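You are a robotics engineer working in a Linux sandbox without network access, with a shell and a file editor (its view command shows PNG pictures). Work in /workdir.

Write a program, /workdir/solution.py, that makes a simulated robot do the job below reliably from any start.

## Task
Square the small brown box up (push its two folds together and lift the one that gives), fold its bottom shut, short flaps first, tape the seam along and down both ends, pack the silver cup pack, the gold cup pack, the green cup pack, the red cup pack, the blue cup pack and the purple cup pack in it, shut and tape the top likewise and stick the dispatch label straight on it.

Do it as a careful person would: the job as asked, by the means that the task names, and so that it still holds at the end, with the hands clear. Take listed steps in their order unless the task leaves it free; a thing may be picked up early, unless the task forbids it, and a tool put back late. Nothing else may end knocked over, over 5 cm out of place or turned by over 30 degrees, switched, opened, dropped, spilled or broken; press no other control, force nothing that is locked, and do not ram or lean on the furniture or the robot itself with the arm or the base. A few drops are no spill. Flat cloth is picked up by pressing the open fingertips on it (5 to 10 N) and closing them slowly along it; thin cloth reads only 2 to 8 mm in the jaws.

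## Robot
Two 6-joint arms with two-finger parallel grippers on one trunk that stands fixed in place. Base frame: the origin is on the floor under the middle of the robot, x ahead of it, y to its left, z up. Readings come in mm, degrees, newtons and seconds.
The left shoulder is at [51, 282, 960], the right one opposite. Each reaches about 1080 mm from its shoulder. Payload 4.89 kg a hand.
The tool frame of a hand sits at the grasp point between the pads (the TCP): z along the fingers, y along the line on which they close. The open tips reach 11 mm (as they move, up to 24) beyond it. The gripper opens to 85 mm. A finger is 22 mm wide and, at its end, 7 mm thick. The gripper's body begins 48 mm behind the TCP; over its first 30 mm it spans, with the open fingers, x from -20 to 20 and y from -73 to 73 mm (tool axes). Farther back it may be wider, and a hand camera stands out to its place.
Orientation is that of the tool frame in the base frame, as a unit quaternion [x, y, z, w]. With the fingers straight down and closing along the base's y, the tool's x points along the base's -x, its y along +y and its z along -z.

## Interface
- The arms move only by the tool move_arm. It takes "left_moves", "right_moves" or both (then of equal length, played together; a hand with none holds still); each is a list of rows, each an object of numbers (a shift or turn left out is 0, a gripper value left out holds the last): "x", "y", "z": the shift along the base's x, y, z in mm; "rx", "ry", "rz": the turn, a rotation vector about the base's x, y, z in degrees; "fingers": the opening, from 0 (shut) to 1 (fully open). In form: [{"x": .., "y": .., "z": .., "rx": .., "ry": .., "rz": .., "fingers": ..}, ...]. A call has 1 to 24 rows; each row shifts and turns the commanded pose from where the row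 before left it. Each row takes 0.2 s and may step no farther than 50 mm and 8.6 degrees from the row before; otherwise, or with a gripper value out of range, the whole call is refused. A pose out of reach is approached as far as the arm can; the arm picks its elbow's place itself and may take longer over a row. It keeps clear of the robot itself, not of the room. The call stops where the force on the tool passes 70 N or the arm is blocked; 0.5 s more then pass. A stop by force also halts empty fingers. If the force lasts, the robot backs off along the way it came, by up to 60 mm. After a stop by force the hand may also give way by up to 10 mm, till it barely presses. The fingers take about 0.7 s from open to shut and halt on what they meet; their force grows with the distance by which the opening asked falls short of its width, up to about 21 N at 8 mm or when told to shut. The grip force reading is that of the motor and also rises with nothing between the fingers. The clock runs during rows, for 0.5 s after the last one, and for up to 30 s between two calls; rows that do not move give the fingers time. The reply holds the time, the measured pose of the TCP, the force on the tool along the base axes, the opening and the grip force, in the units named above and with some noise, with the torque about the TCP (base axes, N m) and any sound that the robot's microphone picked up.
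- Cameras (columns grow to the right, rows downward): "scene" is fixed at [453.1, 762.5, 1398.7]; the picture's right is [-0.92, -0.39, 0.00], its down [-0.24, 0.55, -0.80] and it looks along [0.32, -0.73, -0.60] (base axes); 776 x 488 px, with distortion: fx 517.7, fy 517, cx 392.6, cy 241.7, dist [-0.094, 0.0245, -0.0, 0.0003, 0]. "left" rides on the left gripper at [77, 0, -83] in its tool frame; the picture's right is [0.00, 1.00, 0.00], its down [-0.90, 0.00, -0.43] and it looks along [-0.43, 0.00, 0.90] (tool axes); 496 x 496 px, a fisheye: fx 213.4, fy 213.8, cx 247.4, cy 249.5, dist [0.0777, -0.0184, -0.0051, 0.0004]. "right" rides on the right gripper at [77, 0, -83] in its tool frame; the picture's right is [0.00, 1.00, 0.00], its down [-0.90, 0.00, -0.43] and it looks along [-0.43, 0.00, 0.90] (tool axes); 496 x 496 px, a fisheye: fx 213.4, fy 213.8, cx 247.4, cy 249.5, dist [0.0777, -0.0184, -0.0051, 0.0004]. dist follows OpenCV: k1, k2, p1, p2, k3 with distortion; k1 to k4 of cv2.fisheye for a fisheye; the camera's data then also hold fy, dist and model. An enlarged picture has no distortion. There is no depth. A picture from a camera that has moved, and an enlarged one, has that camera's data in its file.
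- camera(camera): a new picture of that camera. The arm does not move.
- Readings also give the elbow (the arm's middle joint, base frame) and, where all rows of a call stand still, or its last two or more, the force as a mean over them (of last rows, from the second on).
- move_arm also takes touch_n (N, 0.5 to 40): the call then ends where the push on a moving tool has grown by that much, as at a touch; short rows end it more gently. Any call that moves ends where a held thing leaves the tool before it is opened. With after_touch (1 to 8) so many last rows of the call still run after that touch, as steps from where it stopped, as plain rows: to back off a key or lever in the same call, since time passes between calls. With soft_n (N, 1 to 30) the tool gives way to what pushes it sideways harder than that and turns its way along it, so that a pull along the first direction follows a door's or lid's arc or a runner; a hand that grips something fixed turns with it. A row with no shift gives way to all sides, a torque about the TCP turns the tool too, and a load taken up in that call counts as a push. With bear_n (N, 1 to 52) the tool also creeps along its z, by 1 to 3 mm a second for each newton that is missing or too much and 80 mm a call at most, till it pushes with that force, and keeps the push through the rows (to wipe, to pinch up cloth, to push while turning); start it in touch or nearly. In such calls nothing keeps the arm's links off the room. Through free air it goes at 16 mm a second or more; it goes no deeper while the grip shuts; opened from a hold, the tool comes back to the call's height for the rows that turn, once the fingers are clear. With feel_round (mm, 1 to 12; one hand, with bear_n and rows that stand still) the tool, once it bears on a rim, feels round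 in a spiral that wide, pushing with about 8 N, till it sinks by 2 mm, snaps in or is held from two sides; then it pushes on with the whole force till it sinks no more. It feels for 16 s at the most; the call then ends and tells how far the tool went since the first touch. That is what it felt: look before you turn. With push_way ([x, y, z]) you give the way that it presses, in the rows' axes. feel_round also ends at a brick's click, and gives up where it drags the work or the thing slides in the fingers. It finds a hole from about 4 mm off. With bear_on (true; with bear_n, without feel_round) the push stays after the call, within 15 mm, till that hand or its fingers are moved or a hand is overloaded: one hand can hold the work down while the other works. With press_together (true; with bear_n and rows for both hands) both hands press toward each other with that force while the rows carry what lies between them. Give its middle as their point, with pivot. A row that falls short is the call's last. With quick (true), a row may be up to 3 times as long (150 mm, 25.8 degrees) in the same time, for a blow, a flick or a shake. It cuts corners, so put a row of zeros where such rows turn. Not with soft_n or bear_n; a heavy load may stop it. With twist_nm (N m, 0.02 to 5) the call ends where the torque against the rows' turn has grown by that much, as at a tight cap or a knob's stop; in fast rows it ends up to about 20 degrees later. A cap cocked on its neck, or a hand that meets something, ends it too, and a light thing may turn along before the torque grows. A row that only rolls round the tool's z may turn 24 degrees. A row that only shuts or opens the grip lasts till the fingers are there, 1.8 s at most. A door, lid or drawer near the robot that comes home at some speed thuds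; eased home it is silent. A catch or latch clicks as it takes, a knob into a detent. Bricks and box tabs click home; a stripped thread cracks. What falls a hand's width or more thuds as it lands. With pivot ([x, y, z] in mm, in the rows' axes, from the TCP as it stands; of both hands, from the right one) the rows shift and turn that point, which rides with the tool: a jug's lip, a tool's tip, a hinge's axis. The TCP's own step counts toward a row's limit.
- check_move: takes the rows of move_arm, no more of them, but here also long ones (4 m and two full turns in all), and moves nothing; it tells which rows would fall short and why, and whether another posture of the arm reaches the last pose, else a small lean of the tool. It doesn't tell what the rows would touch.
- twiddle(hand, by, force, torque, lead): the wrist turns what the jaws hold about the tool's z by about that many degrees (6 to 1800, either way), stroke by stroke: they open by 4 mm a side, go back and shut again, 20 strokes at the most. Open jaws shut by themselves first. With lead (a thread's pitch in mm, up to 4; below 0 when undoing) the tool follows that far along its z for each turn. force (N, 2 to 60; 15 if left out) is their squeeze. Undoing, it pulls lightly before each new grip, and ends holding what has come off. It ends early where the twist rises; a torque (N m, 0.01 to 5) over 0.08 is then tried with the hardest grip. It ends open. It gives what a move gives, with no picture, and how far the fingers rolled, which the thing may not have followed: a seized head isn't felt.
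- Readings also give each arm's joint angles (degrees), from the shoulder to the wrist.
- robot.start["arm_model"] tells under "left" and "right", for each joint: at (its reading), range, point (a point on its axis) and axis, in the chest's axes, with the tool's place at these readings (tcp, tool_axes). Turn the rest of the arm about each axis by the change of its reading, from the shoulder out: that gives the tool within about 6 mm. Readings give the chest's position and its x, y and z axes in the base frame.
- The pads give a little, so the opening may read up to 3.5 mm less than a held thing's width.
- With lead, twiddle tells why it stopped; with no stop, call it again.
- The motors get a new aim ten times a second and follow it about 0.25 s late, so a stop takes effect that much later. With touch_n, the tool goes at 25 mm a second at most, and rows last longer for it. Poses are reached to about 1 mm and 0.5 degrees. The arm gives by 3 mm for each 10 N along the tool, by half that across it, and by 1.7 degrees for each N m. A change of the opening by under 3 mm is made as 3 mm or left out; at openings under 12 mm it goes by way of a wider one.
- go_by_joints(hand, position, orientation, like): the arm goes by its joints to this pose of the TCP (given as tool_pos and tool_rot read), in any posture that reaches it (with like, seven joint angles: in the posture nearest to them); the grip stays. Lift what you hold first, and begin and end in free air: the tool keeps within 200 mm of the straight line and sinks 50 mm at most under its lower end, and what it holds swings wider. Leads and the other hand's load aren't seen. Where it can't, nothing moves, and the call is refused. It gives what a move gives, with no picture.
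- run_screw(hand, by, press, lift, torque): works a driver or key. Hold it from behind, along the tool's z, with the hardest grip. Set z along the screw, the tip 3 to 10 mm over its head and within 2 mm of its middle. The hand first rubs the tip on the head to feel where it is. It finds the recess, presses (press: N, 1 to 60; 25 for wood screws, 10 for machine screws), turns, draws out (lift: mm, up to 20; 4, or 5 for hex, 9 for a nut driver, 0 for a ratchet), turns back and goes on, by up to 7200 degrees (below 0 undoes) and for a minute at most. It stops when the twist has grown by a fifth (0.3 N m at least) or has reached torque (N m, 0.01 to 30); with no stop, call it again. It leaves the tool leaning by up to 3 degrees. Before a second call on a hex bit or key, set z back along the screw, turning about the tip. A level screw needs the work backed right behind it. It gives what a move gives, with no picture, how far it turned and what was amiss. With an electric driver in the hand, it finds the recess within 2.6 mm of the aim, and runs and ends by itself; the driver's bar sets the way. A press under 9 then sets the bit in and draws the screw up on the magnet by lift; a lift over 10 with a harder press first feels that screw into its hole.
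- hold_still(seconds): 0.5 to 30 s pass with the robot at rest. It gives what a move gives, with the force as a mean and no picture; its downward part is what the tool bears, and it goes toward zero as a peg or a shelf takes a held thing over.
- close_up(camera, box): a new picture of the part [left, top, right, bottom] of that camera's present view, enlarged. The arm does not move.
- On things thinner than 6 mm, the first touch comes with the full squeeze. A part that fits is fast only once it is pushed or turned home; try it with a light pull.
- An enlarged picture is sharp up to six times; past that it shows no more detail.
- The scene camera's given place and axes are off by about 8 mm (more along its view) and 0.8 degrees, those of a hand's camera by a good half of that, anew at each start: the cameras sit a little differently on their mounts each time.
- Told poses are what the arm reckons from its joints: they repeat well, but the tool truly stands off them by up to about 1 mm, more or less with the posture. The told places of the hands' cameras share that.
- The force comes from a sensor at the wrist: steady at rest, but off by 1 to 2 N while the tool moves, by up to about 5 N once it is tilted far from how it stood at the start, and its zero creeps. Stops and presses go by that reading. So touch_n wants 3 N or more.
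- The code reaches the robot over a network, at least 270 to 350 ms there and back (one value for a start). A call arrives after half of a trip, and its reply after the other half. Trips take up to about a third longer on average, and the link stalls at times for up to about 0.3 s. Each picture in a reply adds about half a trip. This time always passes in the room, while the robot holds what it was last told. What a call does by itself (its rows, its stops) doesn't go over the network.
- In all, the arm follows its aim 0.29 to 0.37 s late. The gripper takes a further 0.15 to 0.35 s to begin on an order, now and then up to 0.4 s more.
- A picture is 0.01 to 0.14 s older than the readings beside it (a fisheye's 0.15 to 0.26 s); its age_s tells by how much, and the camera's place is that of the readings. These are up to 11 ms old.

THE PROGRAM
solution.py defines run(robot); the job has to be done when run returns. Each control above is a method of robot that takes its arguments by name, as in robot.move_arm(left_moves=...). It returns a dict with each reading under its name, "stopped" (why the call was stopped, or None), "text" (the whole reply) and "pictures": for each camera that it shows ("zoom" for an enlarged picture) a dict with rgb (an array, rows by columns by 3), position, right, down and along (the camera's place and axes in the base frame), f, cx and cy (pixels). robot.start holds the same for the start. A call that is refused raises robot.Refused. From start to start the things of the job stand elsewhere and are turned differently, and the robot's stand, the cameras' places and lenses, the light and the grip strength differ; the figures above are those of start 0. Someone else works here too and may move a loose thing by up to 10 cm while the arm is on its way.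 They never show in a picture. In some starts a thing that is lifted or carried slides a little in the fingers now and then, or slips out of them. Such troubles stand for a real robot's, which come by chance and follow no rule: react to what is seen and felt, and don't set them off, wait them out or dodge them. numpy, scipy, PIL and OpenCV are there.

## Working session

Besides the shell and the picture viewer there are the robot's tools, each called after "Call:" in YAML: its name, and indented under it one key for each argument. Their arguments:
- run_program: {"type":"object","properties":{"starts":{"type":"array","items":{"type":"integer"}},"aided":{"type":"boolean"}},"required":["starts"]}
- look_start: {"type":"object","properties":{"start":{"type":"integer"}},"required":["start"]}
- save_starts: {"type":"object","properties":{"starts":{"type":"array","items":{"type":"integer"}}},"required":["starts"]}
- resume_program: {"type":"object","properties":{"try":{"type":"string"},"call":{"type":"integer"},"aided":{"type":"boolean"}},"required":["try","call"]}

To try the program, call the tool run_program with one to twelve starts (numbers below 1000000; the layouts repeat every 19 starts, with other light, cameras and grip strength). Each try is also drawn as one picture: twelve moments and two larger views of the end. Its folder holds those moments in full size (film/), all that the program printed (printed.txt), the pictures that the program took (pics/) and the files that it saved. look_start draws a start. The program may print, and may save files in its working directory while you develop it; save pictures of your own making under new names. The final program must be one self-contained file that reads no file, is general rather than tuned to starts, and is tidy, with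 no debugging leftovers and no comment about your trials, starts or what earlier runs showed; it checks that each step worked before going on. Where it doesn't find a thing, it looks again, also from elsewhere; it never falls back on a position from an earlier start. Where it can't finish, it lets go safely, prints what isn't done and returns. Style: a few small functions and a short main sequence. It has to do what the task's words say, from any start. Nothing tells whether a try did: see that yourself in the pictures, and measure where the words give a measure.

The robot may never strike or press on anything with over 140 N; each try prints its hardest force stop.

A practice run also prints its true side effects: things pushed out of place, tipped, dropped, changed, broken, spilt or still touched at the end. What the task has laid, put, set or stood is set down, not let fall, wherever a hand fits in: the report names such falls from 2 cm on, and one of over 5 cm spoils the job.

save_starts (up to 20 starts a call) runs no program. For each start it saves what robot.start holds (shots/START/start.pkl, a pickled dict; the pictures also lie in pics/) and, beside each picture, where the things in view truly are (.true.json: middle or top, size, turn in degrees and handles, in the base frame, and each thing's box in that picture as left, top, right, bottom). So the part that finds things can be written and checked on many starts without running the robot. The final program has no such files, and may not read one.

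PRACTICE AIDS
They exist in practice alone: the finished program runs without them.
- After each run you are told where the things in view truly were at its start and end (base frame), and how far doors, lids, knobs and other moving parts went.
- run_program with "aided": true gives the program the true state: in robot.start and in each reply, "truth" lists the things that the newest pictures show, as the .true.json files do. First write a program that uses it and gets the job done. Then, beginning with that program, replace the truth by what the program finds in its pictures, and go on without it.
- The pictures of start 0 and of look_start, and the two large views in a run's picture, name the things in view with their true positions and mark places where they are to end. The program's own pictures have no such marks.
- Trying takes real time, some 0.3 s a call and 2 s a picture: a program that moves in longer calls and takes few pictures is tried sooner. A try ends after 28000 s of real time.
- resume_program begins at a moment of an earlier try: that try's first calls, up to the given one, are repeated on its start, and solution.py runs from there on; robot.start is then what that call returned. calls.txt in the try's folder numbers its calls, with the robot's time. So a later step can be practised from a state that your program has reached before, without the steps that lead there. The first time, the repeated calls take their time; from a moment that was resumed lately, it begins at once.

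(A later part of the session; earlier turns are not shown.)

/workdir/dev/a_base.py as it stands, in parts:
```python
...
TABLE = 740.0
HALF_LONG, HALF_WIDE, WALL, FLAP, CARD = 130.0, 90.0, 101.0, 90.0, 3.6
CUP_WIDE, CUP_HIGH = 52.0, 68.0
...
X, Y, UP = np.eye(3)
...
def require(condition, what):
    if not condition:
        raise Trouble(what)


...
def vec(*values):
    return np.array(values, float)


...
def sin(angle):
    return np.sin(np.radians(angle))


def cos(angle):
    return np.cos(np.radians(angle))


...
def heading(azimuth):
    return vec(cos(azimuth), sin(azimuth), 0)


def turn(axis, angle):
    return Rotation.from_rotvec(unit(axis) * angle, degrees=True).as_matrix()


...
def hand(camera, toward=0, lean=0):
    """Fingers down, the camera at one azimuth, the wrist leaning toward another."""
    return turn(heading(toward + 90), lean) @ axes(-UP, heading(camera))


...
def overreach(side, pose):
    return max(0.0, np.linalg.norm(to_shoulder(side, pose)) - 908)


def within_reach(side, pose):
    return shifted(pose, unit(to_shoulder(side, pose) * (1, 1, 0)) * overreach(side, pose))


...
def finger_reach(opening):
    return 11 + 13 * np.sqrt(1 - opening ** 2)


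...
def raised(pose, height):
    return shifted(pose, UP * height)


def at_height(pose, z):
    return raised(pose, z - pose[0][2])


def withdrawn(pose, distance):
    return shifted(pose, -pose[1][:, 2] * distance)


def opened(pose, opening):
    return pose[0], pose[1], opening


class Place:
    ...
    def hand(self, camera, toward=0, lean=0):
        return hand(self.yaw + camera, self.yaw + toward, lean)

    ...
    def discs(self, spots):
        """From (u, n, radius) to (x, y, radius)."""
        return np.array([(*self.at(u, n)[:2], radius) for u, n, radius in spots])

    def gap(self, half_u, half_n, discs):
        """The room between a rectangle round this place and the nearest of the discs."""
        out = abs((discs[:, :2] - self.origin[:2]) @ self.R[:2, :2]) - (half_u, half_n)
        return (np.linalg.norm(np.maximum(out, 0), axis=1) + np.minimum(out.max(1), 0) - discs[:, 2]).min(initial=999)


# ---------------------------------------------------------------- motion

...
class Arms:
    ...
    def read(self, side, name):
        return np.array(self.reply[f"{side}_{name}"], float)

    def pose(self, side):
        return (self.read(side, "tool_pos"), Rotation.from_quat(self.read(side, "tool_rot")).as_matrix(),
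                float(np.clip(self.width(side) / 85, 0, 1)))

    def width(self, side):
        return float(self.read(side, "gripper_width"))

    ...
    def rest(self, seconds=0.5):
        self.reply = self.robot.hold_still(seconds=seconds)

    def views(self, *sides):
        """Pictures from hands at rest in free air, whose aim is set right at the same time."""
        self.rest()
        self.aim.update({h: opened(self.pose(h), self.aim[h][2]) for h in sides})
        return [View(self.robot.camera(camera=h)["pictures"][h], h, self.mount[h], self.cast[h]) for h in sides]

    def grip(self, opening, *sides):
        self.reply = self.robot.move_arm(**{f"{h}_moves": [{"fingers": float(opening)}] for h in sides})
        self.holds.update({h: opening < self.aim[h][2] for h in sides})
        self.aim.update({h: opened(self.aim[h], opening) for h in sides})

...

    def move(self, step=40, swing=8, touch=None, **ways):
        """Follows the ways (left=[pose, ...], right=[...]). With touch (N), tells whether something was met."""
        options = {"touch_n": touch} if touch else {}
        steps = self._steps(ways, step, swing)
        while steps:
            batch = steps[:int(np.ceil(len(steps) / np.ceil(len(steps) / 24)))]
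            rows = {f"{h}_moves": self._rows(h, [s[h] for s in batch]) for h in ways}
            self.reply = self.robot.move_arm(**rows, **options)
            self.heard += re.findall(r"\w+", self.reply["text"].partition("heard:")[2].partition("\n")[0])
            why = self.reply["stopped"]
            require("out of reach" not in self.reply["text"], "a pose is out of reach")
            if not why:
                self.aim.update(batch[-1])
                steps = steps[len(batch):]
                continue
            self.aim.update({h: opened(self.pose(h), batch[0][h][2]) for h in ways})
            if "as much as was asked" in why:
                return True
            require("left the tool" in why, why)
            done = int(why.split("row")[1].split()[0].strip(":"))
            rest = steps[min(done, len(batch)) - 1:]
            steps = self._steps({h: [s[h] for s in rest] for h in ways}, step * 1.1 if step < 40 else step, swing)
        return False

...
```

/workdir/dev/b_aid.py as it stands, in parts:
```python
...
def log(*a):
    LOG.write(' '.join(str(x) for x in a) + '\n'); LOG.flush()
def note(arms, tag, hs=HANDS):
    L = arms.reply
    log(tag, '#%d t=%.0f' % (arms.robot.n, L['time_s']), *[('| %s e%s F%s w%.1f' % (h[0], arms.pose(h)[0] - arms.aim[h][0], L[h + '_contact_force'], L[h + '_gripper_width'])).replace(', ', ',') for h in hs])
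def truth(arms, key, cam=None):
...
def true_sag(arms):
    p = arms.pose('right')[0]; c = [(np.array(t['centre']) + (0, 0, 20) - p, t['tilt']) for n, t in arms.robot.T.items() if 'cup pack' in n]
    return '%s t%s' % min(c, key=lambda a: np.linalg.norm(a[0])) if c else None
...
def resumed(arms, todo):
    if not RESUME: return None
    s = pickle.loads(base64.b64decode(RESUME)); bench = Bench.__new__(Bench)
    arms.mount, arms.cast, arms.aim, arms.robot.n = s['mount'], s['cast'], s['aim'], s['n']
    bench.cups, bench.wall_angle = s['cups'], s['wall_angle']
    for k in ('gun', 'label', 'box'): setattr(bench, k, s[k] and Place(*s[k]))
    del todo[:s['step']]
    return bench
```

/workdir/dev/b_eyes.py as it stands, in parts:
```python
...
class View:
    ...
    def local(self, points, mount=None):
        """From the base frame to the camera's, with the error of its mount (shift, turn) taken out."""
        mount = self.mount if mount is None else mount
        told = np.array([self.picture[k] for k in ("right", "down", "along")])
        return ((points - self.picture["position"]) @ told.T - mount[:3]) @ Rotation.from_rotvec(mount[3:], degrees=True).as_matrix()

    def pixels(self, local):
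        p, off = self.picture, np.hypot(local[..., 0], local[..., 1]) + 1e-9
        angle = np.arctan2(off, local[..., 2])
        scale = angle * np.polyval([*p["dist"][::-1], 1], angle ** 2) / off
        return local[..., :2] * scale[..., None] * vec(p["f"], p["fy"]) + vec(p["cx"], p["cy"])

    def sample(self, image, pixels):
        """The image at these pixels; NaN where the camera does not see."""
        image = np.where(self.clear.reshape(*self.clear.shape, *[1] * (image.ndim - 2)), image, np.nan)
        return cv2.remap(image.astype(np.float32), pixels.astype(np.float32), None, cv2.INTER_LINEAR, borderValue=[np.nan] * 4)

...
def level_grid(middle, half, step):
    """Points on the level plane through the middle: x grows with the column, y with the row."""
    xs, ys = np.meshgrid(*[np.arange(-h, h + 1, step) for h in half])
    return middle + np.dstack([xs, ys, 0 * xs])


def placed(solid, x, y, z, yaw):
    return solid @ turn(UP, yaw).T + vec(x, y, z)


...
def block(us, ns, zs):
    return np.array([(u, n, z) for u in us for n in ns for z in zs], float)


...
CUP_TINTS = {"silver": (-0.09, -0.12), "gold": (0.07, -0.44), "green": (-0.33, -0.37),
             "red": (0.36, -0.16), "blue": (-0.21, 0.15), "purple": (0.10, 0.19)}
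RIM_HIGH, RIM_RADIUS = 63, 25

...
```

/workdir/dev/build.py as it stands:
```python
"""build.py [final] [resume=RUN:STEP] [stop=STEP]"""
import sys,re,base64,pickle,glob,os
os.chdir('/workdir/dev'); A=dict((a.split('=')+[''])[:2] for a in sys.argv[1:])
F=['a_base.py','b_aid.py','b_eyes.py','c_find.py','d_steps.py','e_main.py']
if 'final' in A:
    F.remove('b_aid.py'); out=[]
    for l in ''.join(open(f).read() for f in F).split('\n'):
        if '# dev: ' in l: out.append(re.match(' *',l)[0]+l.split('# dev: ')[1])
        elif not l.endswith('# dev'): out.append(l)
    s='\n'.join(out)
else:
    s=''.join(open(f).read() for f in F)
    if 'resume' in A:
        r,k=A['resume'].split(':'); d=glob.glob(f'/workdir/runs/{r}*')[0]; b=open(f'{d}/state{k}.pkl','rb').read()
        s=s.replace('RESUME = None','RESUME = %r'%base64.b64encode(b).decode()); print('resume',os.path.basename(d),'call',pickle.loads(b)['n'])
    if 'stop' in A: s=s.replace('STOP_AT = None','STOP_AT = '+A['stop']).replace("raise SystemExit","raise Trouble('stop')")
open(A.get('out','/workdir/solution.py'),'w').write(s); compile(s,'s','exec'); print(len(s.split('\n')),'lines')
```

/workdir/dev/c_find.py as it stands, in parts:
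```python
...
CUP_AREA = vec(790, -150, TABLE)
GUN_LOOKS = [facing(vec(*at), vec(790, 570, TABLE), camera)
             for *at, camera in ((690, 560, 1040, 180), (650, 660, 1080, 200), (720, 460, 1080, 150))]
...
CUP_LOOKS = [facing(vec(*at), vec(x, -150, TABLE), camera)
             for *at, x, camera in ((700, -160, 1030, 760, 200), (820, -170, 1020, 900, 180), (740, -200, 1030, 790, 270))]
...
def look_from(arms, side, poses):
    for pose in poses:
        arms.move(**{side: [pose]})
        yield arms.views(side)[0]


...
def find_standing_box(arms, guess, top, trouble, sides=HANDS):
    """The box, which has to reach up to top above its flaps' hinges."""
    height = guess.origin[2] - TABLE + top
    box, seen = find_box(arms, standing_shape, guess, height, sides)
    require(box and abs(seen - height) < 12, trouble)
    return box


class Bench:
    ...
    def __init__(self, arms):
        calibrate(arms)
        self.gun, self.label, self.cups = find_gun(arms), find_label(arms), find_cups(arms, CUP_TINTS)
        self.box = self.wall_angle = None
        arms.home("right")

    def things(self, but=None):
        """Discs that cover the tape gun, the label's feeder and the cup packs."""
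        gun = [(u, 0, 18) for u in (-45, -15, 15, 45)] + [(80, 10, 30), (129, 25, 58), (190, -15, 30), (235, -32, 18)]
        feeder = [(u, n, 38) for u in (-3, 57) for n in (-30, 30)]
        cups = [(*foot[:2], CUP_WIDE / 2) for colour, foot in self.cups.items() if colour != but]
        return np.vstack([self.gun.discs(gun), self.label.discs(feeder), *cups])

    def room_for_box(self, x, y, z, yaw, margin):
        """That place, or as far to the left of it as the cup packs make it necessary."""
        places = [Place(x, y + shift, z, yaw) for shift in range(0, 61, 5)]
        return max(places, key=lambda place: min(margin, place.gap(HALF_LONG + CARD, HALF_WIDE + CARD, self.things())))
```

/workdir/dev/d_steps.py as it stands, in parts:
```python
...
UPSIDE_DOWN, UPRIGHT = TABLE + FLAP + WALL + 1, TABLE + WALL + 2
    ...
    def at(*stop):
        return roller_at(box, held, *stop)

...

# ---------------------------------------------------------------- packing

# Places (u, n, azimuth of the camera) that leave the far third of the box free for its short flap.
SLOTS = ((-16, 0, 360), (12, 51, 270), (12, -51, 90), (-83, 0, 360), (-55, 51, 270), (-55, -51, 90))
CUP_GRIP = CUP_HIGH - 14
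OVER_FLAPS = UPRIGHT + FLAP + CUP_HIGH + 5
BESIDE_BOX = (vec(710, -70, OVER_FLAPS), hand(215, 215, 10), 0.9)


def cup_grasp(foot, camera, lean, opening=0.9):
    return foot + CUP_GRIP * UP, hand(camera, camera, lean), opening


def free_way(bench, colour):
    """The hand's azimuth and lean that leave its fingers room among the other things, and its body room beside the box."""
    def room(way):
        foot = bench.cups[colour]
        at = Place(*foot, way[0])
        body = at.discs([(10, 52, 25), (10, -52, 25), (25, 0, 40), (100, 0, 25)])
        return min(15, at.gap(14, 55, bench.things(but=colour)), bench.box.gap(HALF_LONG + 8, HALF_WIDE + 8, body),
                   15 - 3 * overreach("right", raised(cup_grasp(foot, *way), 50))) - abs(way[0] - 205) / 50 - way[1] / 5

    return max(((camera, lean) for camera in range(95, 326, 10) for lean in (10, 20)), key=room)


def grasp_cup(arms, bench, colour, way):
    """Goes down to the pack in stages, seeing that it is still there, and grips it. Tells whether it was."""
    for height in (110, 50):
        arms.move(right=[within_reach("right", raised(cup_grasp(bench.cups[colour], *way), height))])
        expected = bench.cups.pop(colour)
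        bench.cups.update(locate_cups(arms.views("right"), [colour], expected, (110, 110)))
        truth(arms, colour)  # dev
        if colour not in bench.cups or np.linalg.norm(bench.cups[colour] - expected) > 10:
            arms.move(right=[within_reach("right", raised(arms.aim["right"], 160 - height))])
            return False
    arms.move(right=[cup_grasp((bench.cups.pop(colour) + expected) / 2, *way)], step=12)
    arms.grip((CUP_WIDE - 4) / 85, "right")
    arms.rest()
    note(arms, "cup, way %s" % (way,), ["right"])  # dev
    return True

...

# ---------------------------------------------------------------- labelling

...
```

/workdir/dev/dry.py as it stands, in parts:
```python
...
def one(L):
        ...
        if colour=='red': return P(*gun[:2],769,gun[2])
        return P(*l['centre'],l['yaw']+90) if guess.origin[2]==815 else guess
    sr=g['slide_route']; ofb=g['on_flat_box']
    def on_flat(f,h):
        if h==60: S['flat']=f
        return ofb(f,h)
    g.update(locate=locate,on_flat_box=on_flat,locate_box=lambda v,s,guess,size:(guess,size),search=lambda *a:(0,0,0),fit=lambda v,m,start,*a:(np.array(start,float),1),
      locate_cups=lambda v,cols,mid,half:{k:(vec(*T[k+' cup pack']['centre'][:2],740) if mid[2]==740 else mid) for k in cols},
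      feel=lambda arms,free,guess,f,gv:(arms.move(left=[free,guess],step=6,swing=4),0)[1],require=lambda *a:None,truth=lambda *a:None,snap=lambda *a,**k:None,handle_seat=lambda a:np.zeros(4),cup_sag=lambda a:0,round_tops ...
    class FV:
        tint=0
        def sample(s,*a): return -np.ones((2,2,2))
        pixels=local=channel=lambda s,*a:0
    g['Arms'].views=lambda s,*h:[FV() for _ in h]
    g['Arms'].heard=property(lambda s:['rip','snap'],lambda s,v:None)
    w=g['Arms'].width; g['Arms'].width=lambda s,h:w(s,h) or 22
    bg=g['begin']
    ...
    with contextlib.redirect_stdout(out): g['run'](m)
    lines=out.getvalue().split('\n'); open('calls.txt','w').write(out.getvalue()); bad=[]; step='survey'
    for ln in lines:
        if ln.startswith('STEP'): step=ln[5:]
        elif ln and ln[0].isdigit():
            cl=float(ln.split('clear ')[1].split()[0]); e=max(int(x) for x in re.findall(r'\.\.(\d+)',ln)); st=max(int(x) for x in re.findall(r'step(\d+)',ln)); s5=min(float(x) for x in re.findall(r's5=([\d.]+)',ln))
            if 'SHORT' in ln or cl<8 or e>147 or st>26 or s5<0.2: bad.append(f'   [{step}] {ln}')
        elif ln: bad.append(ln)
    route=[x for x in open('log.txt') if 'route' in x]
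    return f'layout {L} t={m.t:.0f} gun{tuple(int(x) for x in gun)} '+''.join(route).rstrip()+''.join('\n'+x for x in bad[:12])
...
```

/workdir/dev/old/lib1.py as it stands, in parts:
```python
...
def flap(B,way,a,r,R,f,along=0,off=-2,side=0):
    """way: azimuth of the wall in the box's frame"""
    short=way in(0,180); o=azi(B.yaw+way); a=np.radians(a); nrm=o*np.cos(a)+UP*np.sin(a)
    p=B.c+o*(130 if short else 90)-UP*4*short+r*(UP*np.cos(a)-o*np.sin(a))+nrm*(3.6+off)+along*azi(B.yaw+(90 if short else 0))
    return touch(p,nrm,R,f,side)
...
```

```bash
cd /workdir/dev; cp a_base.py old/a_base_050.py; cp b_eyes.py old/b_eyes_050.py; cp c_find.py old/c_find_050.py; python3 - <<'E'
# ---- base
s=open('a_base.py').read()
a=s.index('    def gap(self, half_u'); b=s.index('# ---------------------------------------------------------------- motion')
s=s[:a]+'''    def outside(self, half_u, half_n, points):
        """How far the points lie outside a rectangle round this place; below zero within it."""
        out = abs((points[..., :2] - self.origin[:2]) @ self.R[:2, :2]) - (half_u, half_n)
        return np.linalg.norm(np.maximum(out, 0), axis=-1) + np.minimum(out.max(-1), 0)

    def gap(self, half_u, half_n, discs):
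        """The room between that rectangle and the nearest of the discs."""
        return (self.outside(half_u, half_n, discs) - discs[:, 2]).min()


'''+s[b:]
s=s.replace('''    def move(self, step=40, swing=8, touch=None, **ways):
        """Follows the ways (left=[pose, ...], right=[...]). With touch (N), tells whether something was met."""''','''    def move(self, step=40, swing=8, touch=None, lost=None, **ways):
        """Follows the ways (left=[pose, ...], right=[...]) and tells whether that ended early.

        It does at a touch (N), and where the robot reports that its load is gone and lost() confirms that."""''')
s=s.replace('''            require("left the tool" in why, why)
''','''            require("left the tool" in why, why)
            if lost and lost():
                return True
''')
open('a_base.py','w').write(s)
# ---- eyes
s=open('b_eyes.py').read()
a=s.index('RIM_HIGH, RIM_RADIUS')
s=s[:a]+'''RIM_HIGH = 63
# A cup pack's outline from above, as (x, y, azimuth that it faces there): standing, and lying with its rim toward x.
STANDING = [(25 * cos(a), 25 * sin(a), a) for a in range(0, 360, 10)]
LYING = ([(x, y, 90) for x in range(-18, 31, 6) for y in (-26, 26)] + [(34, y, 0) for y in range(-18, 19, 9)]
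         + [(-34, y, 0) for y in (-10, 0, 10)] + [(-28, 21, 130), (-25, 23.5, 130), (-28, -21, 50), (-25, -23.5, 50)])


def edges_on(view, grid):
    """For every ten degrees of azimuth, how clearly the points of a level 1 mm grid lie on an edge that faces there."""
    top = view.sample(np.dstack([3 * view.tint, view.light]), view.pixels(view.local(grid)))
    slopes = [np.nan_to_num(cv2.Sobel(cv2.GaussianBlur(top, (0, 0), 1), -1, *way) / 8) for way in ((1, 0), (0, 1))]
    steep = [np.linalg.norm(float(cos(a)) * slopes[0] + float(sin(a)) * slopes[1], axis=2) for a in range(0, 180, 10)]
    return [np.tanh((steep[i] - steep[i - 9]) / 0.05) for i in range(18)]


def outline_shown(edges, outline, yaw=0):
    """How much of the outline shows round each point of the grid."""
    offsets = placed(np.array(outline), 0, 0, yaw, yaw)
    return np.mean([cv2.warpAffine(edges[round(way / 10) % 18], np.array([[1, 0, -x], [0, 1, -y]]), edges[0].shape[::-1])
                    for x, y, way in offsets], 0)


def peak(scores, grid):
    return scores.max(), grid[np.unravel_index(scores.argmax(), scores.shape)]


def rim_shown(view, foot, within):
    """How well a pack is seen to stand within so many mm of the foot."""
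    grid = level_grid(foot + RIM_HIGH * UP, (30 + within, 30 + within), 1)
    return outline_shown(edges_on(view, grid), STANDING)[30:-30, 30:-30].max()


def locate_cups(views, colours, middle, half):
    """The feet of those upright cup packs that stand on the middle's level, within half (x, y) of it."""
    grid, feet = level_grid(middle + RIM_HIGH * UP, np.add(half, 30), 1), {}
    disc = cv2.circle(np.zeros((45, 45), np.float32), (22, 22), 22, 1, -1)
    rims = [outline_shown(edges_on(v, grid), STANDING) for v in views]
    tints = [cv2.filter2D(np.nan_to_num(v.sample(v.tint, v.pixels(v.local(grid)))), -1, disc / disc.sum()) for v in views]
    for colour in colours:
        score, top = peak(np.max(rims - 3 * np.linalg.norm(np.subtract(tints, CUP_TINTS[colour]), axis=3), 0), grid)
        log("   cup", colour, top, round(score, 2))  # dev
        if score > 0.45:
            feet[colour] = top - RIM_HIGH * UP
    return feet


class Stray(Place):
    """The middle of a pack that has fallen. It lies with its rim toward the yaw, or stands on either end."""

    def __init__(self, x, y, floor, yaw, lies, score):
        super().__init__(x, y, floor + (CUP_WIDE if lies else CUP_HIGH) / 2, yaw)
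        self.floor, self.lies, self.score = floor, lies, score


def locate_stray(views, middle, half, room):
    """What looks most like a pack of any colour on the middle's level, where room(points) allows for one."""
    found = []
    for outline, height, yaws in ((LYING, CUP_WIDE / 2, range(0, 360, 10)), (STANDING, RIM_HIGH - 4, [0])):
        grid = level_grid(middle + height * UP, np.add(half, 40), 1)
        edges, free = [edges_on(view, grid) for view in views], room(grid) > 16
        for yaw in yaws:
            shown = np.sort([outline_shown(e, outline, yaw) for e in edges], 0)[-2:].mean(0)
            score, (x, y, _) = peak(shown * free, grid)
            found.append(Stray(x, y, middle[2], yaw, outline is LYING, score))
    return max(found, key=lambda stray: stray.score)
'''
open('b_eyes.py','w').write(s)
# ---- find
s=open('c_find.py').read()
s=s.replace('''        self.box = self.wall_angle = None
''','''        self.box, self.wall_angle, self.packed, self.strays = None, None, {}, []
''')
a=s.index('    def things(self'); b=s.index('    def room_for_box')
s=s[:a]+'''    def things(self):
        """Discs that cover the tape gun, the label's feeder and the cup packs."""
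        gun = [(u, 0, 18) for u in (-45, -15, 15, 45)] + [(80, 10, 30), (129, 25, 58), (190, -15, 30), (235, -32, 18)]
        feeder = [(u, n, 38) for u in (-3, 57) for n in (-30, 30)]
        cups = [(*foot[:2], CUP_WIDE / 2) for foot in (*self.cups.values(), *self.packed.values())]
        strays = [stray.discs([(-8, 0, 27), (12, 0, 29)]) for stray in self.strays]
        return np.vstack([self.gun.discs(gun), self.label.discs(feeder), *cups, *strays])

    def in_box(self, point):
        return self.box.outside(HALF_LONG, HALF_WIDE, point) < 0

    def room(self, points, in_box=False):
        """The level room round points in the open box or beside it."""
        walls = self.box.outside(HALF_LONG + 2, HALF_WIDE + 2, points) * (-1 if in_box else 1) - 2
        things = np.min([np.linalg.norm(points[..., :2] - (x, y), axis=-1) - radius for x, y, radius in self.things()], 0)
        heights = points[..., 2] - TABLE
        return np.minimum(np.where(heights < WALL + FLAP + 10, walls, 99), np.where(heights < CUP_HIGH + 10, things, 99))

'''+s[b:]
open('c_find.py','w').write(s)
s=open('b_aid.py').read()
s=s.replace("bench.cups, bench.wall_angle = s['cups'], s['wall_angle']","bench.cups, bench.wall_angle, bench.packed, bench.strays = s['cups'], s['wall_angle'], {}, []")
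open('b_aid.py','w').write(s)
# ---- steps
s=open('d_steps.py').read()
a=s.index('# ---------------------------------------------------------------- packing'); b=s.index('# ---------------------------------------------------------------- labelling')
s=s[:a]+'''# ---------------------------------------------------------------- packing

# Places (u, n, azimuth of the camera) that leave the far third of the box free for its short flap.
SLOTS = ((-16, 0, 360), (12, 51, 270), (12, -51, 90), (-83, 0, 360), (-55, 51, 270), (-55, -51, 90))
CUP_GRIP, BOX_FLOOR = CUP_HIGH - 14, TABLE + 6
OVER_FLAPS = UPRIGHT + FLAP + CUP_HIGH + 5
BESIDE_BOX = (vec(710, -70, OVER_FLAPS), hand(215, 215, 10), 0.9)


def cup_grasp(foot, camera, lean, opening=0.9):
    return foot + CUP_GRIP * UP, hand(camera, camera, lean), opening


def over_flaps(pose):
    return within_reach("right", at_height(pose, OVER_FLAPS))


def hand_room(bench, pose, lift=50):
    """The least room round the right hand, up to 15 mm; less also where it cannot be lifted from there."""
    position, R, opening = pose
    fingers = block([-11, 0, 11], vec(-1, 1) * (42.5 * opening + 8), [finger_reach(opening), -10])
    knuckles = block([-20, 20], np.linspace(-1, 1, 5) * (62 + 11 * opening), [-48, -78])
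    wrist = [44 * heading(a) - back * UP for a in range(0, 360, 45) for back in (90, 130, 170)]
    points = position + np.vstack([fingers, knuckles, wrist, block([60, 106], [-25, 25], [-76, -120])]) @ R.T
    return min(bench.room(points, bench.in_box(position)).min(), 15 - 3 * overreach("right", raised(pose, lift)))


def free_way(bench, foot, liked):
    """The azimuth and lean of the hand that leave it most room at the pack, near the liked azimuth."""
    return max(((camera, lean) for camera in range(95, 326, 10) for lean in (10, 20)),
               key=lambda way: hand_room(bench, cup_grasp(foot, *way)) - abs(way[0] - liked) / 50 - way[1] / 5)


def grasp_cup(arms, colour, foot, way):
    """Goes down to the pack in stages, seeing that it is still there, and grips it. Tells whether it was."""
    for height in (110, 50):
        arms.move(right=[within_reach("right", raised(cup_grasp(foot, *way), height))])
        expected, foot = foot, locate_cups(arms.views("right"), [colour], foot, (40, 40)).get(colour)
        truth(arms, colour)  # dev
        if foot is None or np.linalg.norm(foot - expected) > 10:
            return False
    arms.move(right=[cup_grasp((foot + expected) / 2, *way)], step=12)
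    arms.grip((CUP_WIDE - 4) / 85, "right")
    arms.rest()
    note(arms, "cup, way %s" % (way,), ["right"])  # dev
    return True


def cup_sag(arms):
    """How far the pack has slid down in the fingers; None where they are empty."""
    view, foot = arms.views("right")[0], arms.pose("right")[0] - CUP_GRIP * UP
    score, sag = max((rim_shown(view, foot - sag * UP, 3), sag) for sag in range(0, 33, 4))
    log("   sag", sag, round(score, 2), "true", true_sag(arms))  # dev
    return sag if score > 0.55 else None


def low_way(bench, grasp, way, camera):
    """As low as the other things allow to a spot beside the box, where the hand turns to the camera's azimuth."""
    def poses(x, aside, height):
        start, end = grasp[0] + (height - CUP_GRIP) * UP, bench.box.at(x, -aside, TABLE - UPRIGHT + height)
        return ([cup_grasp(foot, *way, grasp[2]) for foot in np.linspace(start, end, 9)]
                + [cup_grasp(end, azimuth, way[1], grasp[2]) for azimuth in np.linspace(way[0], camera, 4)[1:]])

    def merit(spot):
        middles = np.array([pose[0] - CUP_GRIP * UP for pose in poses(*spot)])
        room = min(10, bench.room(middles).min() - CUP_WIDE / 2, *[hand_room(bench, pose) for pose in poses(*spot)])
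        return room - spot[2] / 15 - np.linalg.norm(np.subtract(spot[:2], (30, 150))) / 30

    best = max(((u, aside, height) for u in range(-30, 91, 30) for aside in (155, 185, 215, 245) for height in (20, 95)), key=merit)
    log("   low way", best, round(merit(best), 1))  # dev
    return [poses(*best)[i] for i in (0, 8, 9, 10, 11)]


def stow_cup(arms, route, place):
    """Carries the gripped pack along the route and into the box, and sets it down. Tells whether it stands there."""
    def carry(poses, step):
        return not arms.move(right=[opened(p, route[0][2]) for p in poses], step=step, lost=lambda: cup_sag(arms) is None)

    sag = cup_sag(arms) if carry(route[:1], 12) and carry(route[1:], 20) else None
    if sag is None:
        return False
    high = [raised(route[-1], 100), over_flaps(route[-1]), over_flaps(place), raised(place, 100), raised(place, 30)]
    if not carry([within_reach("right", raised(pose, sag)) for pose in high], 45):
        return False
    arms.move(right=[opened(raised(place, -3), route[0][2])], step=3, touch=4)
    note(arms, "set", ["right"])  # dev
    arms.grip(place[2], "right")
    arms.rest()
    arms.move(right=[raised(place, 50)], step=25)
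    log("   stands", round(rim_shown(arms.views("right")[0], place[0] - CUP_GRIP * UP, 8), 2), true_sag(arms))  # dev
    return rim_shown(arms.views("right")[0], place[0] - CUP_GRIP * UP, 8) > 0.55


def pack_cup(arms, bench, colour):
    """Packs it into the first free slot that the hand reaches. Tells whether that worked."""
    def choice(u, n, camera):
        spot, way = bench.box.at(u, n, BOX_FLOOR - UPRIGHT), free_way(bench, foot, camera)
        place = cup_grasp(spot, bench.box.yaw + camera, way[1], (CUP_WIDE + 7) / 85)
        taken = any(np.linalg.norm(spot - other) < 30 for other in bench.packed.values())
        return (taken, overreach("right", at_height(place, OVER_FLAPS)) > 15), spot, way, place, camera

    foot = bench.cups.pop(colour)
    _, spot, way, place, camera = min((choice(*slot) for slot in SLOTS), key=lambda c: c[0])
    packed = grasp_cup(arms, colour, foot, way) and stow_cup(arms, low_way(bench, arms.aim["right"], way, camera), place)
    arms.move(right=[within_reach("right", raised(arms.aim["right"], 40)), over_flaps(arms.aim["right"]), BESIDE_BOX])
    if packed:
        bench.packed[colour] = spot
    return packed


def look_down_on(arms, point):
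    arms.move(right=[within_reach("right", (vec(point[0], point[1] - 77, OVER_FLAPS - 20), hand(95), 0.9))])
    return arms.views("right")


def take_stock(arms, bench):
    """Sees which packs stand in their slots and on the table, and where the others have got to."""
    inside = look_down_on(arms, bench.box.origin)
    bench.packed = {colour: foot for colour, foot in bench.packed.items() if rim_shown(inside[0], foot, 10) > 0.5}
    beside = list(look_from(arms, "right", CUP_LOOKS))
    bench.cups = locate_cups(beside, [colour for colour in CUP_TINTS if colour not in bench.packed], CUP_AREA, (260, 220))
    bench.strays = []
    arms.move(right=[BESIDE_BOX])
    for _ in range(len(CUP_TINTS) - len(bench.packed) - len(bench.cups)):
        found = [locate_stray(inside, bench.box.at(z=BOX_FLOOR - UPRIGHT), (110, 70), partial(bench.room, in_box=True)),
                 locate_stray(beside, vec(750, -130, TABLE), (170, 190), bench.room)]
        log("   strays", *["%s %d %s %.2f" % (s.origin, s.yaw, s.lies, s.score) for s in found])  # dev
        bench.strays.append(max(found, key=lambda stray: stray.score))
    log("   stock", list(bench.packed), list(bench.cups)); truth(arms, "cup pack")  # dev


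def stray_grasp(middle, camera, lean, roll, width):
    return middle + 4 * UP, hand(camera, camera, lean) @ turn(X, roll), min(1, (width + 14) / 85)


def grip_stray(arms, grasp, width):
    """Tells whether the fingers have met something of that width."""
    arms.move(right=[grasp], step=5, touch=8)
    arms.grip((width - 6) / 85, "right")
    arms.rest()
    note(arms, "stray gripped, force %s" % arms.reply["right_grip_force"], ["right"])  # dev


def set_down(arms, pose):
    arms.move(right=[opened(raised(pose, 15), arms.aim["right"][2])], step=20)
    arms.move(right=[opened(raised(pose, -8), arms.aim["right"][2])], step=3, touch=4)
    arms.grip(pose[2], "right")
    arms.rest()
    arms.move(right=[withdrawn(arms.aim["right"], 70)], step=20)


def clear_stray(arms, bench, stray):
    """Puts it on a free part of the table; one that lies, with its rim away from the robot. Gives it there, or None."""
    room = partial(bench.room, in_box=bench.in_box(stray.origin))
    stray = locate_stray(look_down_on(arms, stray.origin), vec(*stray.origin[:2], stray.floor), (25, 25), room)
    log("   stray", stray.origin, stray.yaw, stray.lies, round(stray.score, 2)); truth(arms, "cup pack")  # dev
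    if stray.score < 0.6:
        return None
    sides = [(a, CUP_HIGH if stray.lies and a % 180 else CUP_WIDE) for a in range(0, 360, 90 if stray.lies else 15)]
    ways = [((stray.yaw + a - 45) % 360 + 45, lean, roll, width) for a, width in sides for lean in range(-30, 31, 10)
            for roll in ((-20, -10, 0, 10, 20) if stray.lies and width == CUP_WIDE else (0,))]
    way = max((way for way in ways if 80 <= way[0] <= 370),
              key=lambda w: hand_room(bench, stray_grasp(stray.origin, *w)) - (abs(w[1]) + abs(w[2]) + w[3]) / 10)
    grasp = stray_grasp(stray.origin, *way)
    log("   way", way, round(hand_room(bench, grasp), 1))  # dev
    require(hand_room(bench, grasp) > -2, "the hand has no room at a fallen cup pack")
    camera = (way[0] - stray.yaw - 45) % 360 + 45 if stray.lies else 180
    goal = max((Stray(x, y, TABLE, 0, stray.lies, 1) for x in range(660, 841, 20) for y in range(-260, -79, 20)),
               key=lambda g: hand_room(bench, stray_grasp(g.origin, camera, *way[1:])) * 10
               + min(50, bench.room(g.origin)) * 10 - np.linalg.norm(g.origin[:2] - (720, -160)))
    there = stray_grasp(goal.origin, camera, *way[1:])
    halfway = at_height(stray_grasp(goal.origin, (way[0] + camera) / 2, *way[1:]), OVER_FLAPS - 40)
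    arms.move(right=[BESIDE_BOX, over_flaps(grasp), within_reach("right", raised(grasp, 110)), raised(grasp, 50)])
    grip_stray(arms, grasp, way[3])
    up = [within_reach("right", raised(grasp, 90)), over_flaps(grasp), halfway, raised(there, 100)]
    arms.move(right=[opened(pose, arms.aim["right"][2]) for pose in up], step=25)
    set_down(arms, there)
    return goal


def tip_stray(arms, stray):
    """Turns the pack by a quarter toward the robot, so that one with its rim away from it comes to stand."""
    def leaning(middle, lean, opening=0.9):
        return middle, hand(180, 0, lean), opening

    grasp, after = leaning(stray.origin, 55), Stray(*stray.origin[:2], TABLE, 0, not stray.lies, 1)
    arms.move(right=[leaning(stray.origin + 130 * UP, 0), leaning(stray.origin + vec(-20, 0, 80), 45), raised(grasp, 45)])
    grip_stray(arms, grasp, CUP_WIDE)
    arms.move(right=[leaning(stray.origin + vec(-10, 0, 30), lean, arms.aim["right"][2]) for lean in (55, -35)], step=12)
    set_down(arms, leaning(after.origin, -35))


def pack(arms, bench):
    """Packs that have fallen are taken out of the box at once, and stood up when the others are out of the way."""
    arms.move(left=[GUN_LOOKS[0]], right=[BESIDE_BOX])
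    for _ in range(16):
        if len(bench.packed) == len(CUP_TINTS):
            break
        bench.strays.sort(key=lambda stray: (bench.in_box(stray.origin), stray.score))
        if bench.strays and (bench.in_box(bench.strays[-1].origin) or not bench.cups):
            stray = clear_stray(arms, bench, bench.strays.pop())
            if stray and not bench.cups:
                tip_stray(arms, stray)
            arms.move(right=[over_flaps(arms.aim["right"]), BESIDE_BOX])
        elif bench.cups and pack_cup(arms, bench, min(bench.cups, key=list(CUP_TINTS).index)):
            continue
        take_stock(arms, bench)
    missing = [colour for colour in CUP_TINTS if colour not in bench.packed]
    require(not missing, f"cup packs are not in the box ({', '.join(missing)})")
    bench.box = find_standing_box(arms, bench.box, FLAP, "the packed box does not stand open")


'''+s[b:]
open('d_steps.py','w').write(s)
s=open('dry.py').read()
s=s.replace("round_tops=lambda *a:(np.ones(1),0))","rim_shown=lambda *a:1,true_sag=lambda a:0)")
s=s.replace("route=[x for x in open('log.txt') if 'route' in x]","route=[x.replace('   low way','').rstrip() for x in open('log.txt') if 'low way' in x]")
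open('dry.py','w').write(s)
E
python3 build.py; time OMP_NUM_THREADS=1 ./py dry.py 2>&1 | cut -c1-230
```

```text
1449 lines
layout 0 t=710 gun(710, 603, -31)  (30, 185, 20) 7.5 (0, 185, 20) -13.5 (30, 245, 20) 5.5 (30, 185, 20) 7.5 (30, 155, 20) 8.5 (30, 245, 20) 5.5
layout 1 t=701 gun(694, 541, -10)  (-30, 245, 20) 4.2 (30, 155, 20) 8.5 (30, 245, 20) 5.5 (30, 185, 20) 7.5 (30, 155, 20) 8.5 (30, 245, 20) 5.5
layout 2 t=703 gun(668, 660, -10)  (30, 155, 95) 3.5 (30, 185, 95) 2.5 (30, 185, 20) 7.5 (-30, 155, 20) 6.7 (30, 245, 20) 5.5 (30, 185, 20) 7.5
layout 3 t=701 gun(734, 580, -12)  (-30, 185, 20) 6.4 (30, 155, 20) 8.5 (30, 245, 20) 5.5 (30, 185, 20) 7.5 (30, 155, 95) 3.5 (30, 245, 20) 5.5
layout 4 t=701 gun(732, 601, -10)  (30, 185, 95) 2.5 (30, 155, 20) 8.5 (60, 245, 20) 5.3 (30, 185, 20) 7.5 (30, 155, 20) 8.5 (30, 245, 20) 5.5
layout 5 t=703 gun(721, 541, -12)  (30, 185, 20) 7.5 (0, 185, 20) 7.1 (30, 245, 20) 5.5 (30, 185, 20) 7.5 (30, 155, 20) 8.5 (30, 245, 20) 5.5
layout 6 t=701 gun(734, 580, -12)  (-30, 185, 20) 6.4 (30, 155, 20) 8.5 (30, 245, 20) 5.5 (30, 185, 20) 7.5 (30, 155, 20) 8.5 (30, 245, 20) 5.5
layout 7 t=703 gun(734, 580, -12)  (-30, 185, 20) 6.4 (30, 155, 20) 8.5 (30, 245, 20) 5.5 (30, 185, 20) 7.5 (30, 155, 20) 8.5 (30, 245, 20) 5.5
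layout 8 t=705 gun(662, 527, -8)  (30, 185, 20) 7.5 (30, 155, 95) 3.5 (30, 245, 20) 5.5 (30, 185, 20) 7.5 (30, 155, 20) 8.5 (30, 245, 20) 5.5
   [square the box up] 30 l p[715 351 766] q[ -20   44   95  120   49 -117] step2 s5=0.76 e95..96 r p[715 121 913] q[ 27  49  56 112  77 -63] step1 s5=0.97 e54..56 clear -17 Lcam/gun
   [square the box up] 31 r p[715 -81 885] q[ 17  39  75 114  90 -73] step5 s5=0.99 e46..75 clear -17 Lcam/gun
   [square the box up] 32 l p[715 371 866] q[ -22   35   92  107   50 -119] step5 s5=0.76 e92..94 r p[715 -96 955] q[ 16  35  72 107  90 -74] step3 s5=1.00 e72..74 clear -7 Lcam/gun
layout 9 t=702 gun(741, 614, -12)  (0, 185, 20) 7.1 (30, 155, 20) 8.5 (30, 185, 95) 2.5 (30, 185, 20) 7.5 (30, 185, 20) 7.5 (30, 245, 20) 5.5
layout 10 t=707 gun(726, 508, -5)  (30, 185, 20) 7.5 (30, 155, 20) 8.5 (0, 245, 20) 5.3 (90, 185, 20) 6.4 (30, 155, 95) 3.5 (30, 245, 20) 5.5
layout 11 t=706 gun(698, 513, -12)  (30, 185, 20) 7.5 (30, 155, 20) 8.5 (30, 245, 20) 5.5 (30, 185, 20) 7.5 (30, 155, 20) 8.5 (30, 245, 20) 5.5
layout 12 t=709 gun(784, 492, -5)  (30, 185, 20) 7.5 (30, 155, 20) 8.5 (30, 245, 20) 5.5 (30, 185, 20) 7.5 (30, 155, 20) 8.5 (30, 245, 20) 5.5
layout 13 t=706 gun(757, 548, -23)  (30, 185, 20) 7.5 (30, 155, 20) 8.5 (90, 245, 20) 4.9 (30, 185, 20) 7.5 (30, 155, 20) 8.5 (30, 245, 20) 5.5
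layout 14 t=703 gun(730, 617, -12)  (0, 185, 20) 7.1 (30, 185, 20) 7.5 (60, 245, 20) 5.3 (-30, 185, 20) 6.4 (30, 155, 20) 8.5 (30, 245, 20) 5.5
layout 15 t=706 gun(806, 492, 5)  (90, 185, 20) 6.4 (30, 155, 20) 8.5 (30, 245, 20) 5.5 (30, 185, 20) 7.5 (30, 155, 20) 8.5 (30, 245, 20) 5.5
layout 16 t=707 gun(708, 577, -12)  (30, 185, 95) 2.5 (30, 155, 20) 8.5 (30, 245, 20) -15.5 (30, 185, 20) 7.5 (30, 155, 20) 8.5 (30, 245, 20) 5.5
layout 17 t=704 gun(739, 504, -12)  (0, 185, 20) 7.1 (30, 155, 20) 8.5 (30, 155, 95) 3.5 (30, 185, 20) 7.5 (30, 155, 20) 8.5 (30, 245, 20) 5.5
layout 18 t=706 gun(734, 630, -12)  (-30, 185, 20) 6.4 (30, 155, 20) 8.5 (30, 185, 95) 2.5 (0, 185, 20) 7.1 (30, 155, 20) 8.5 (30, 245, 20) 5.5
real	1m30.187s
user	2m50.607s
sys	0m0.181s
```

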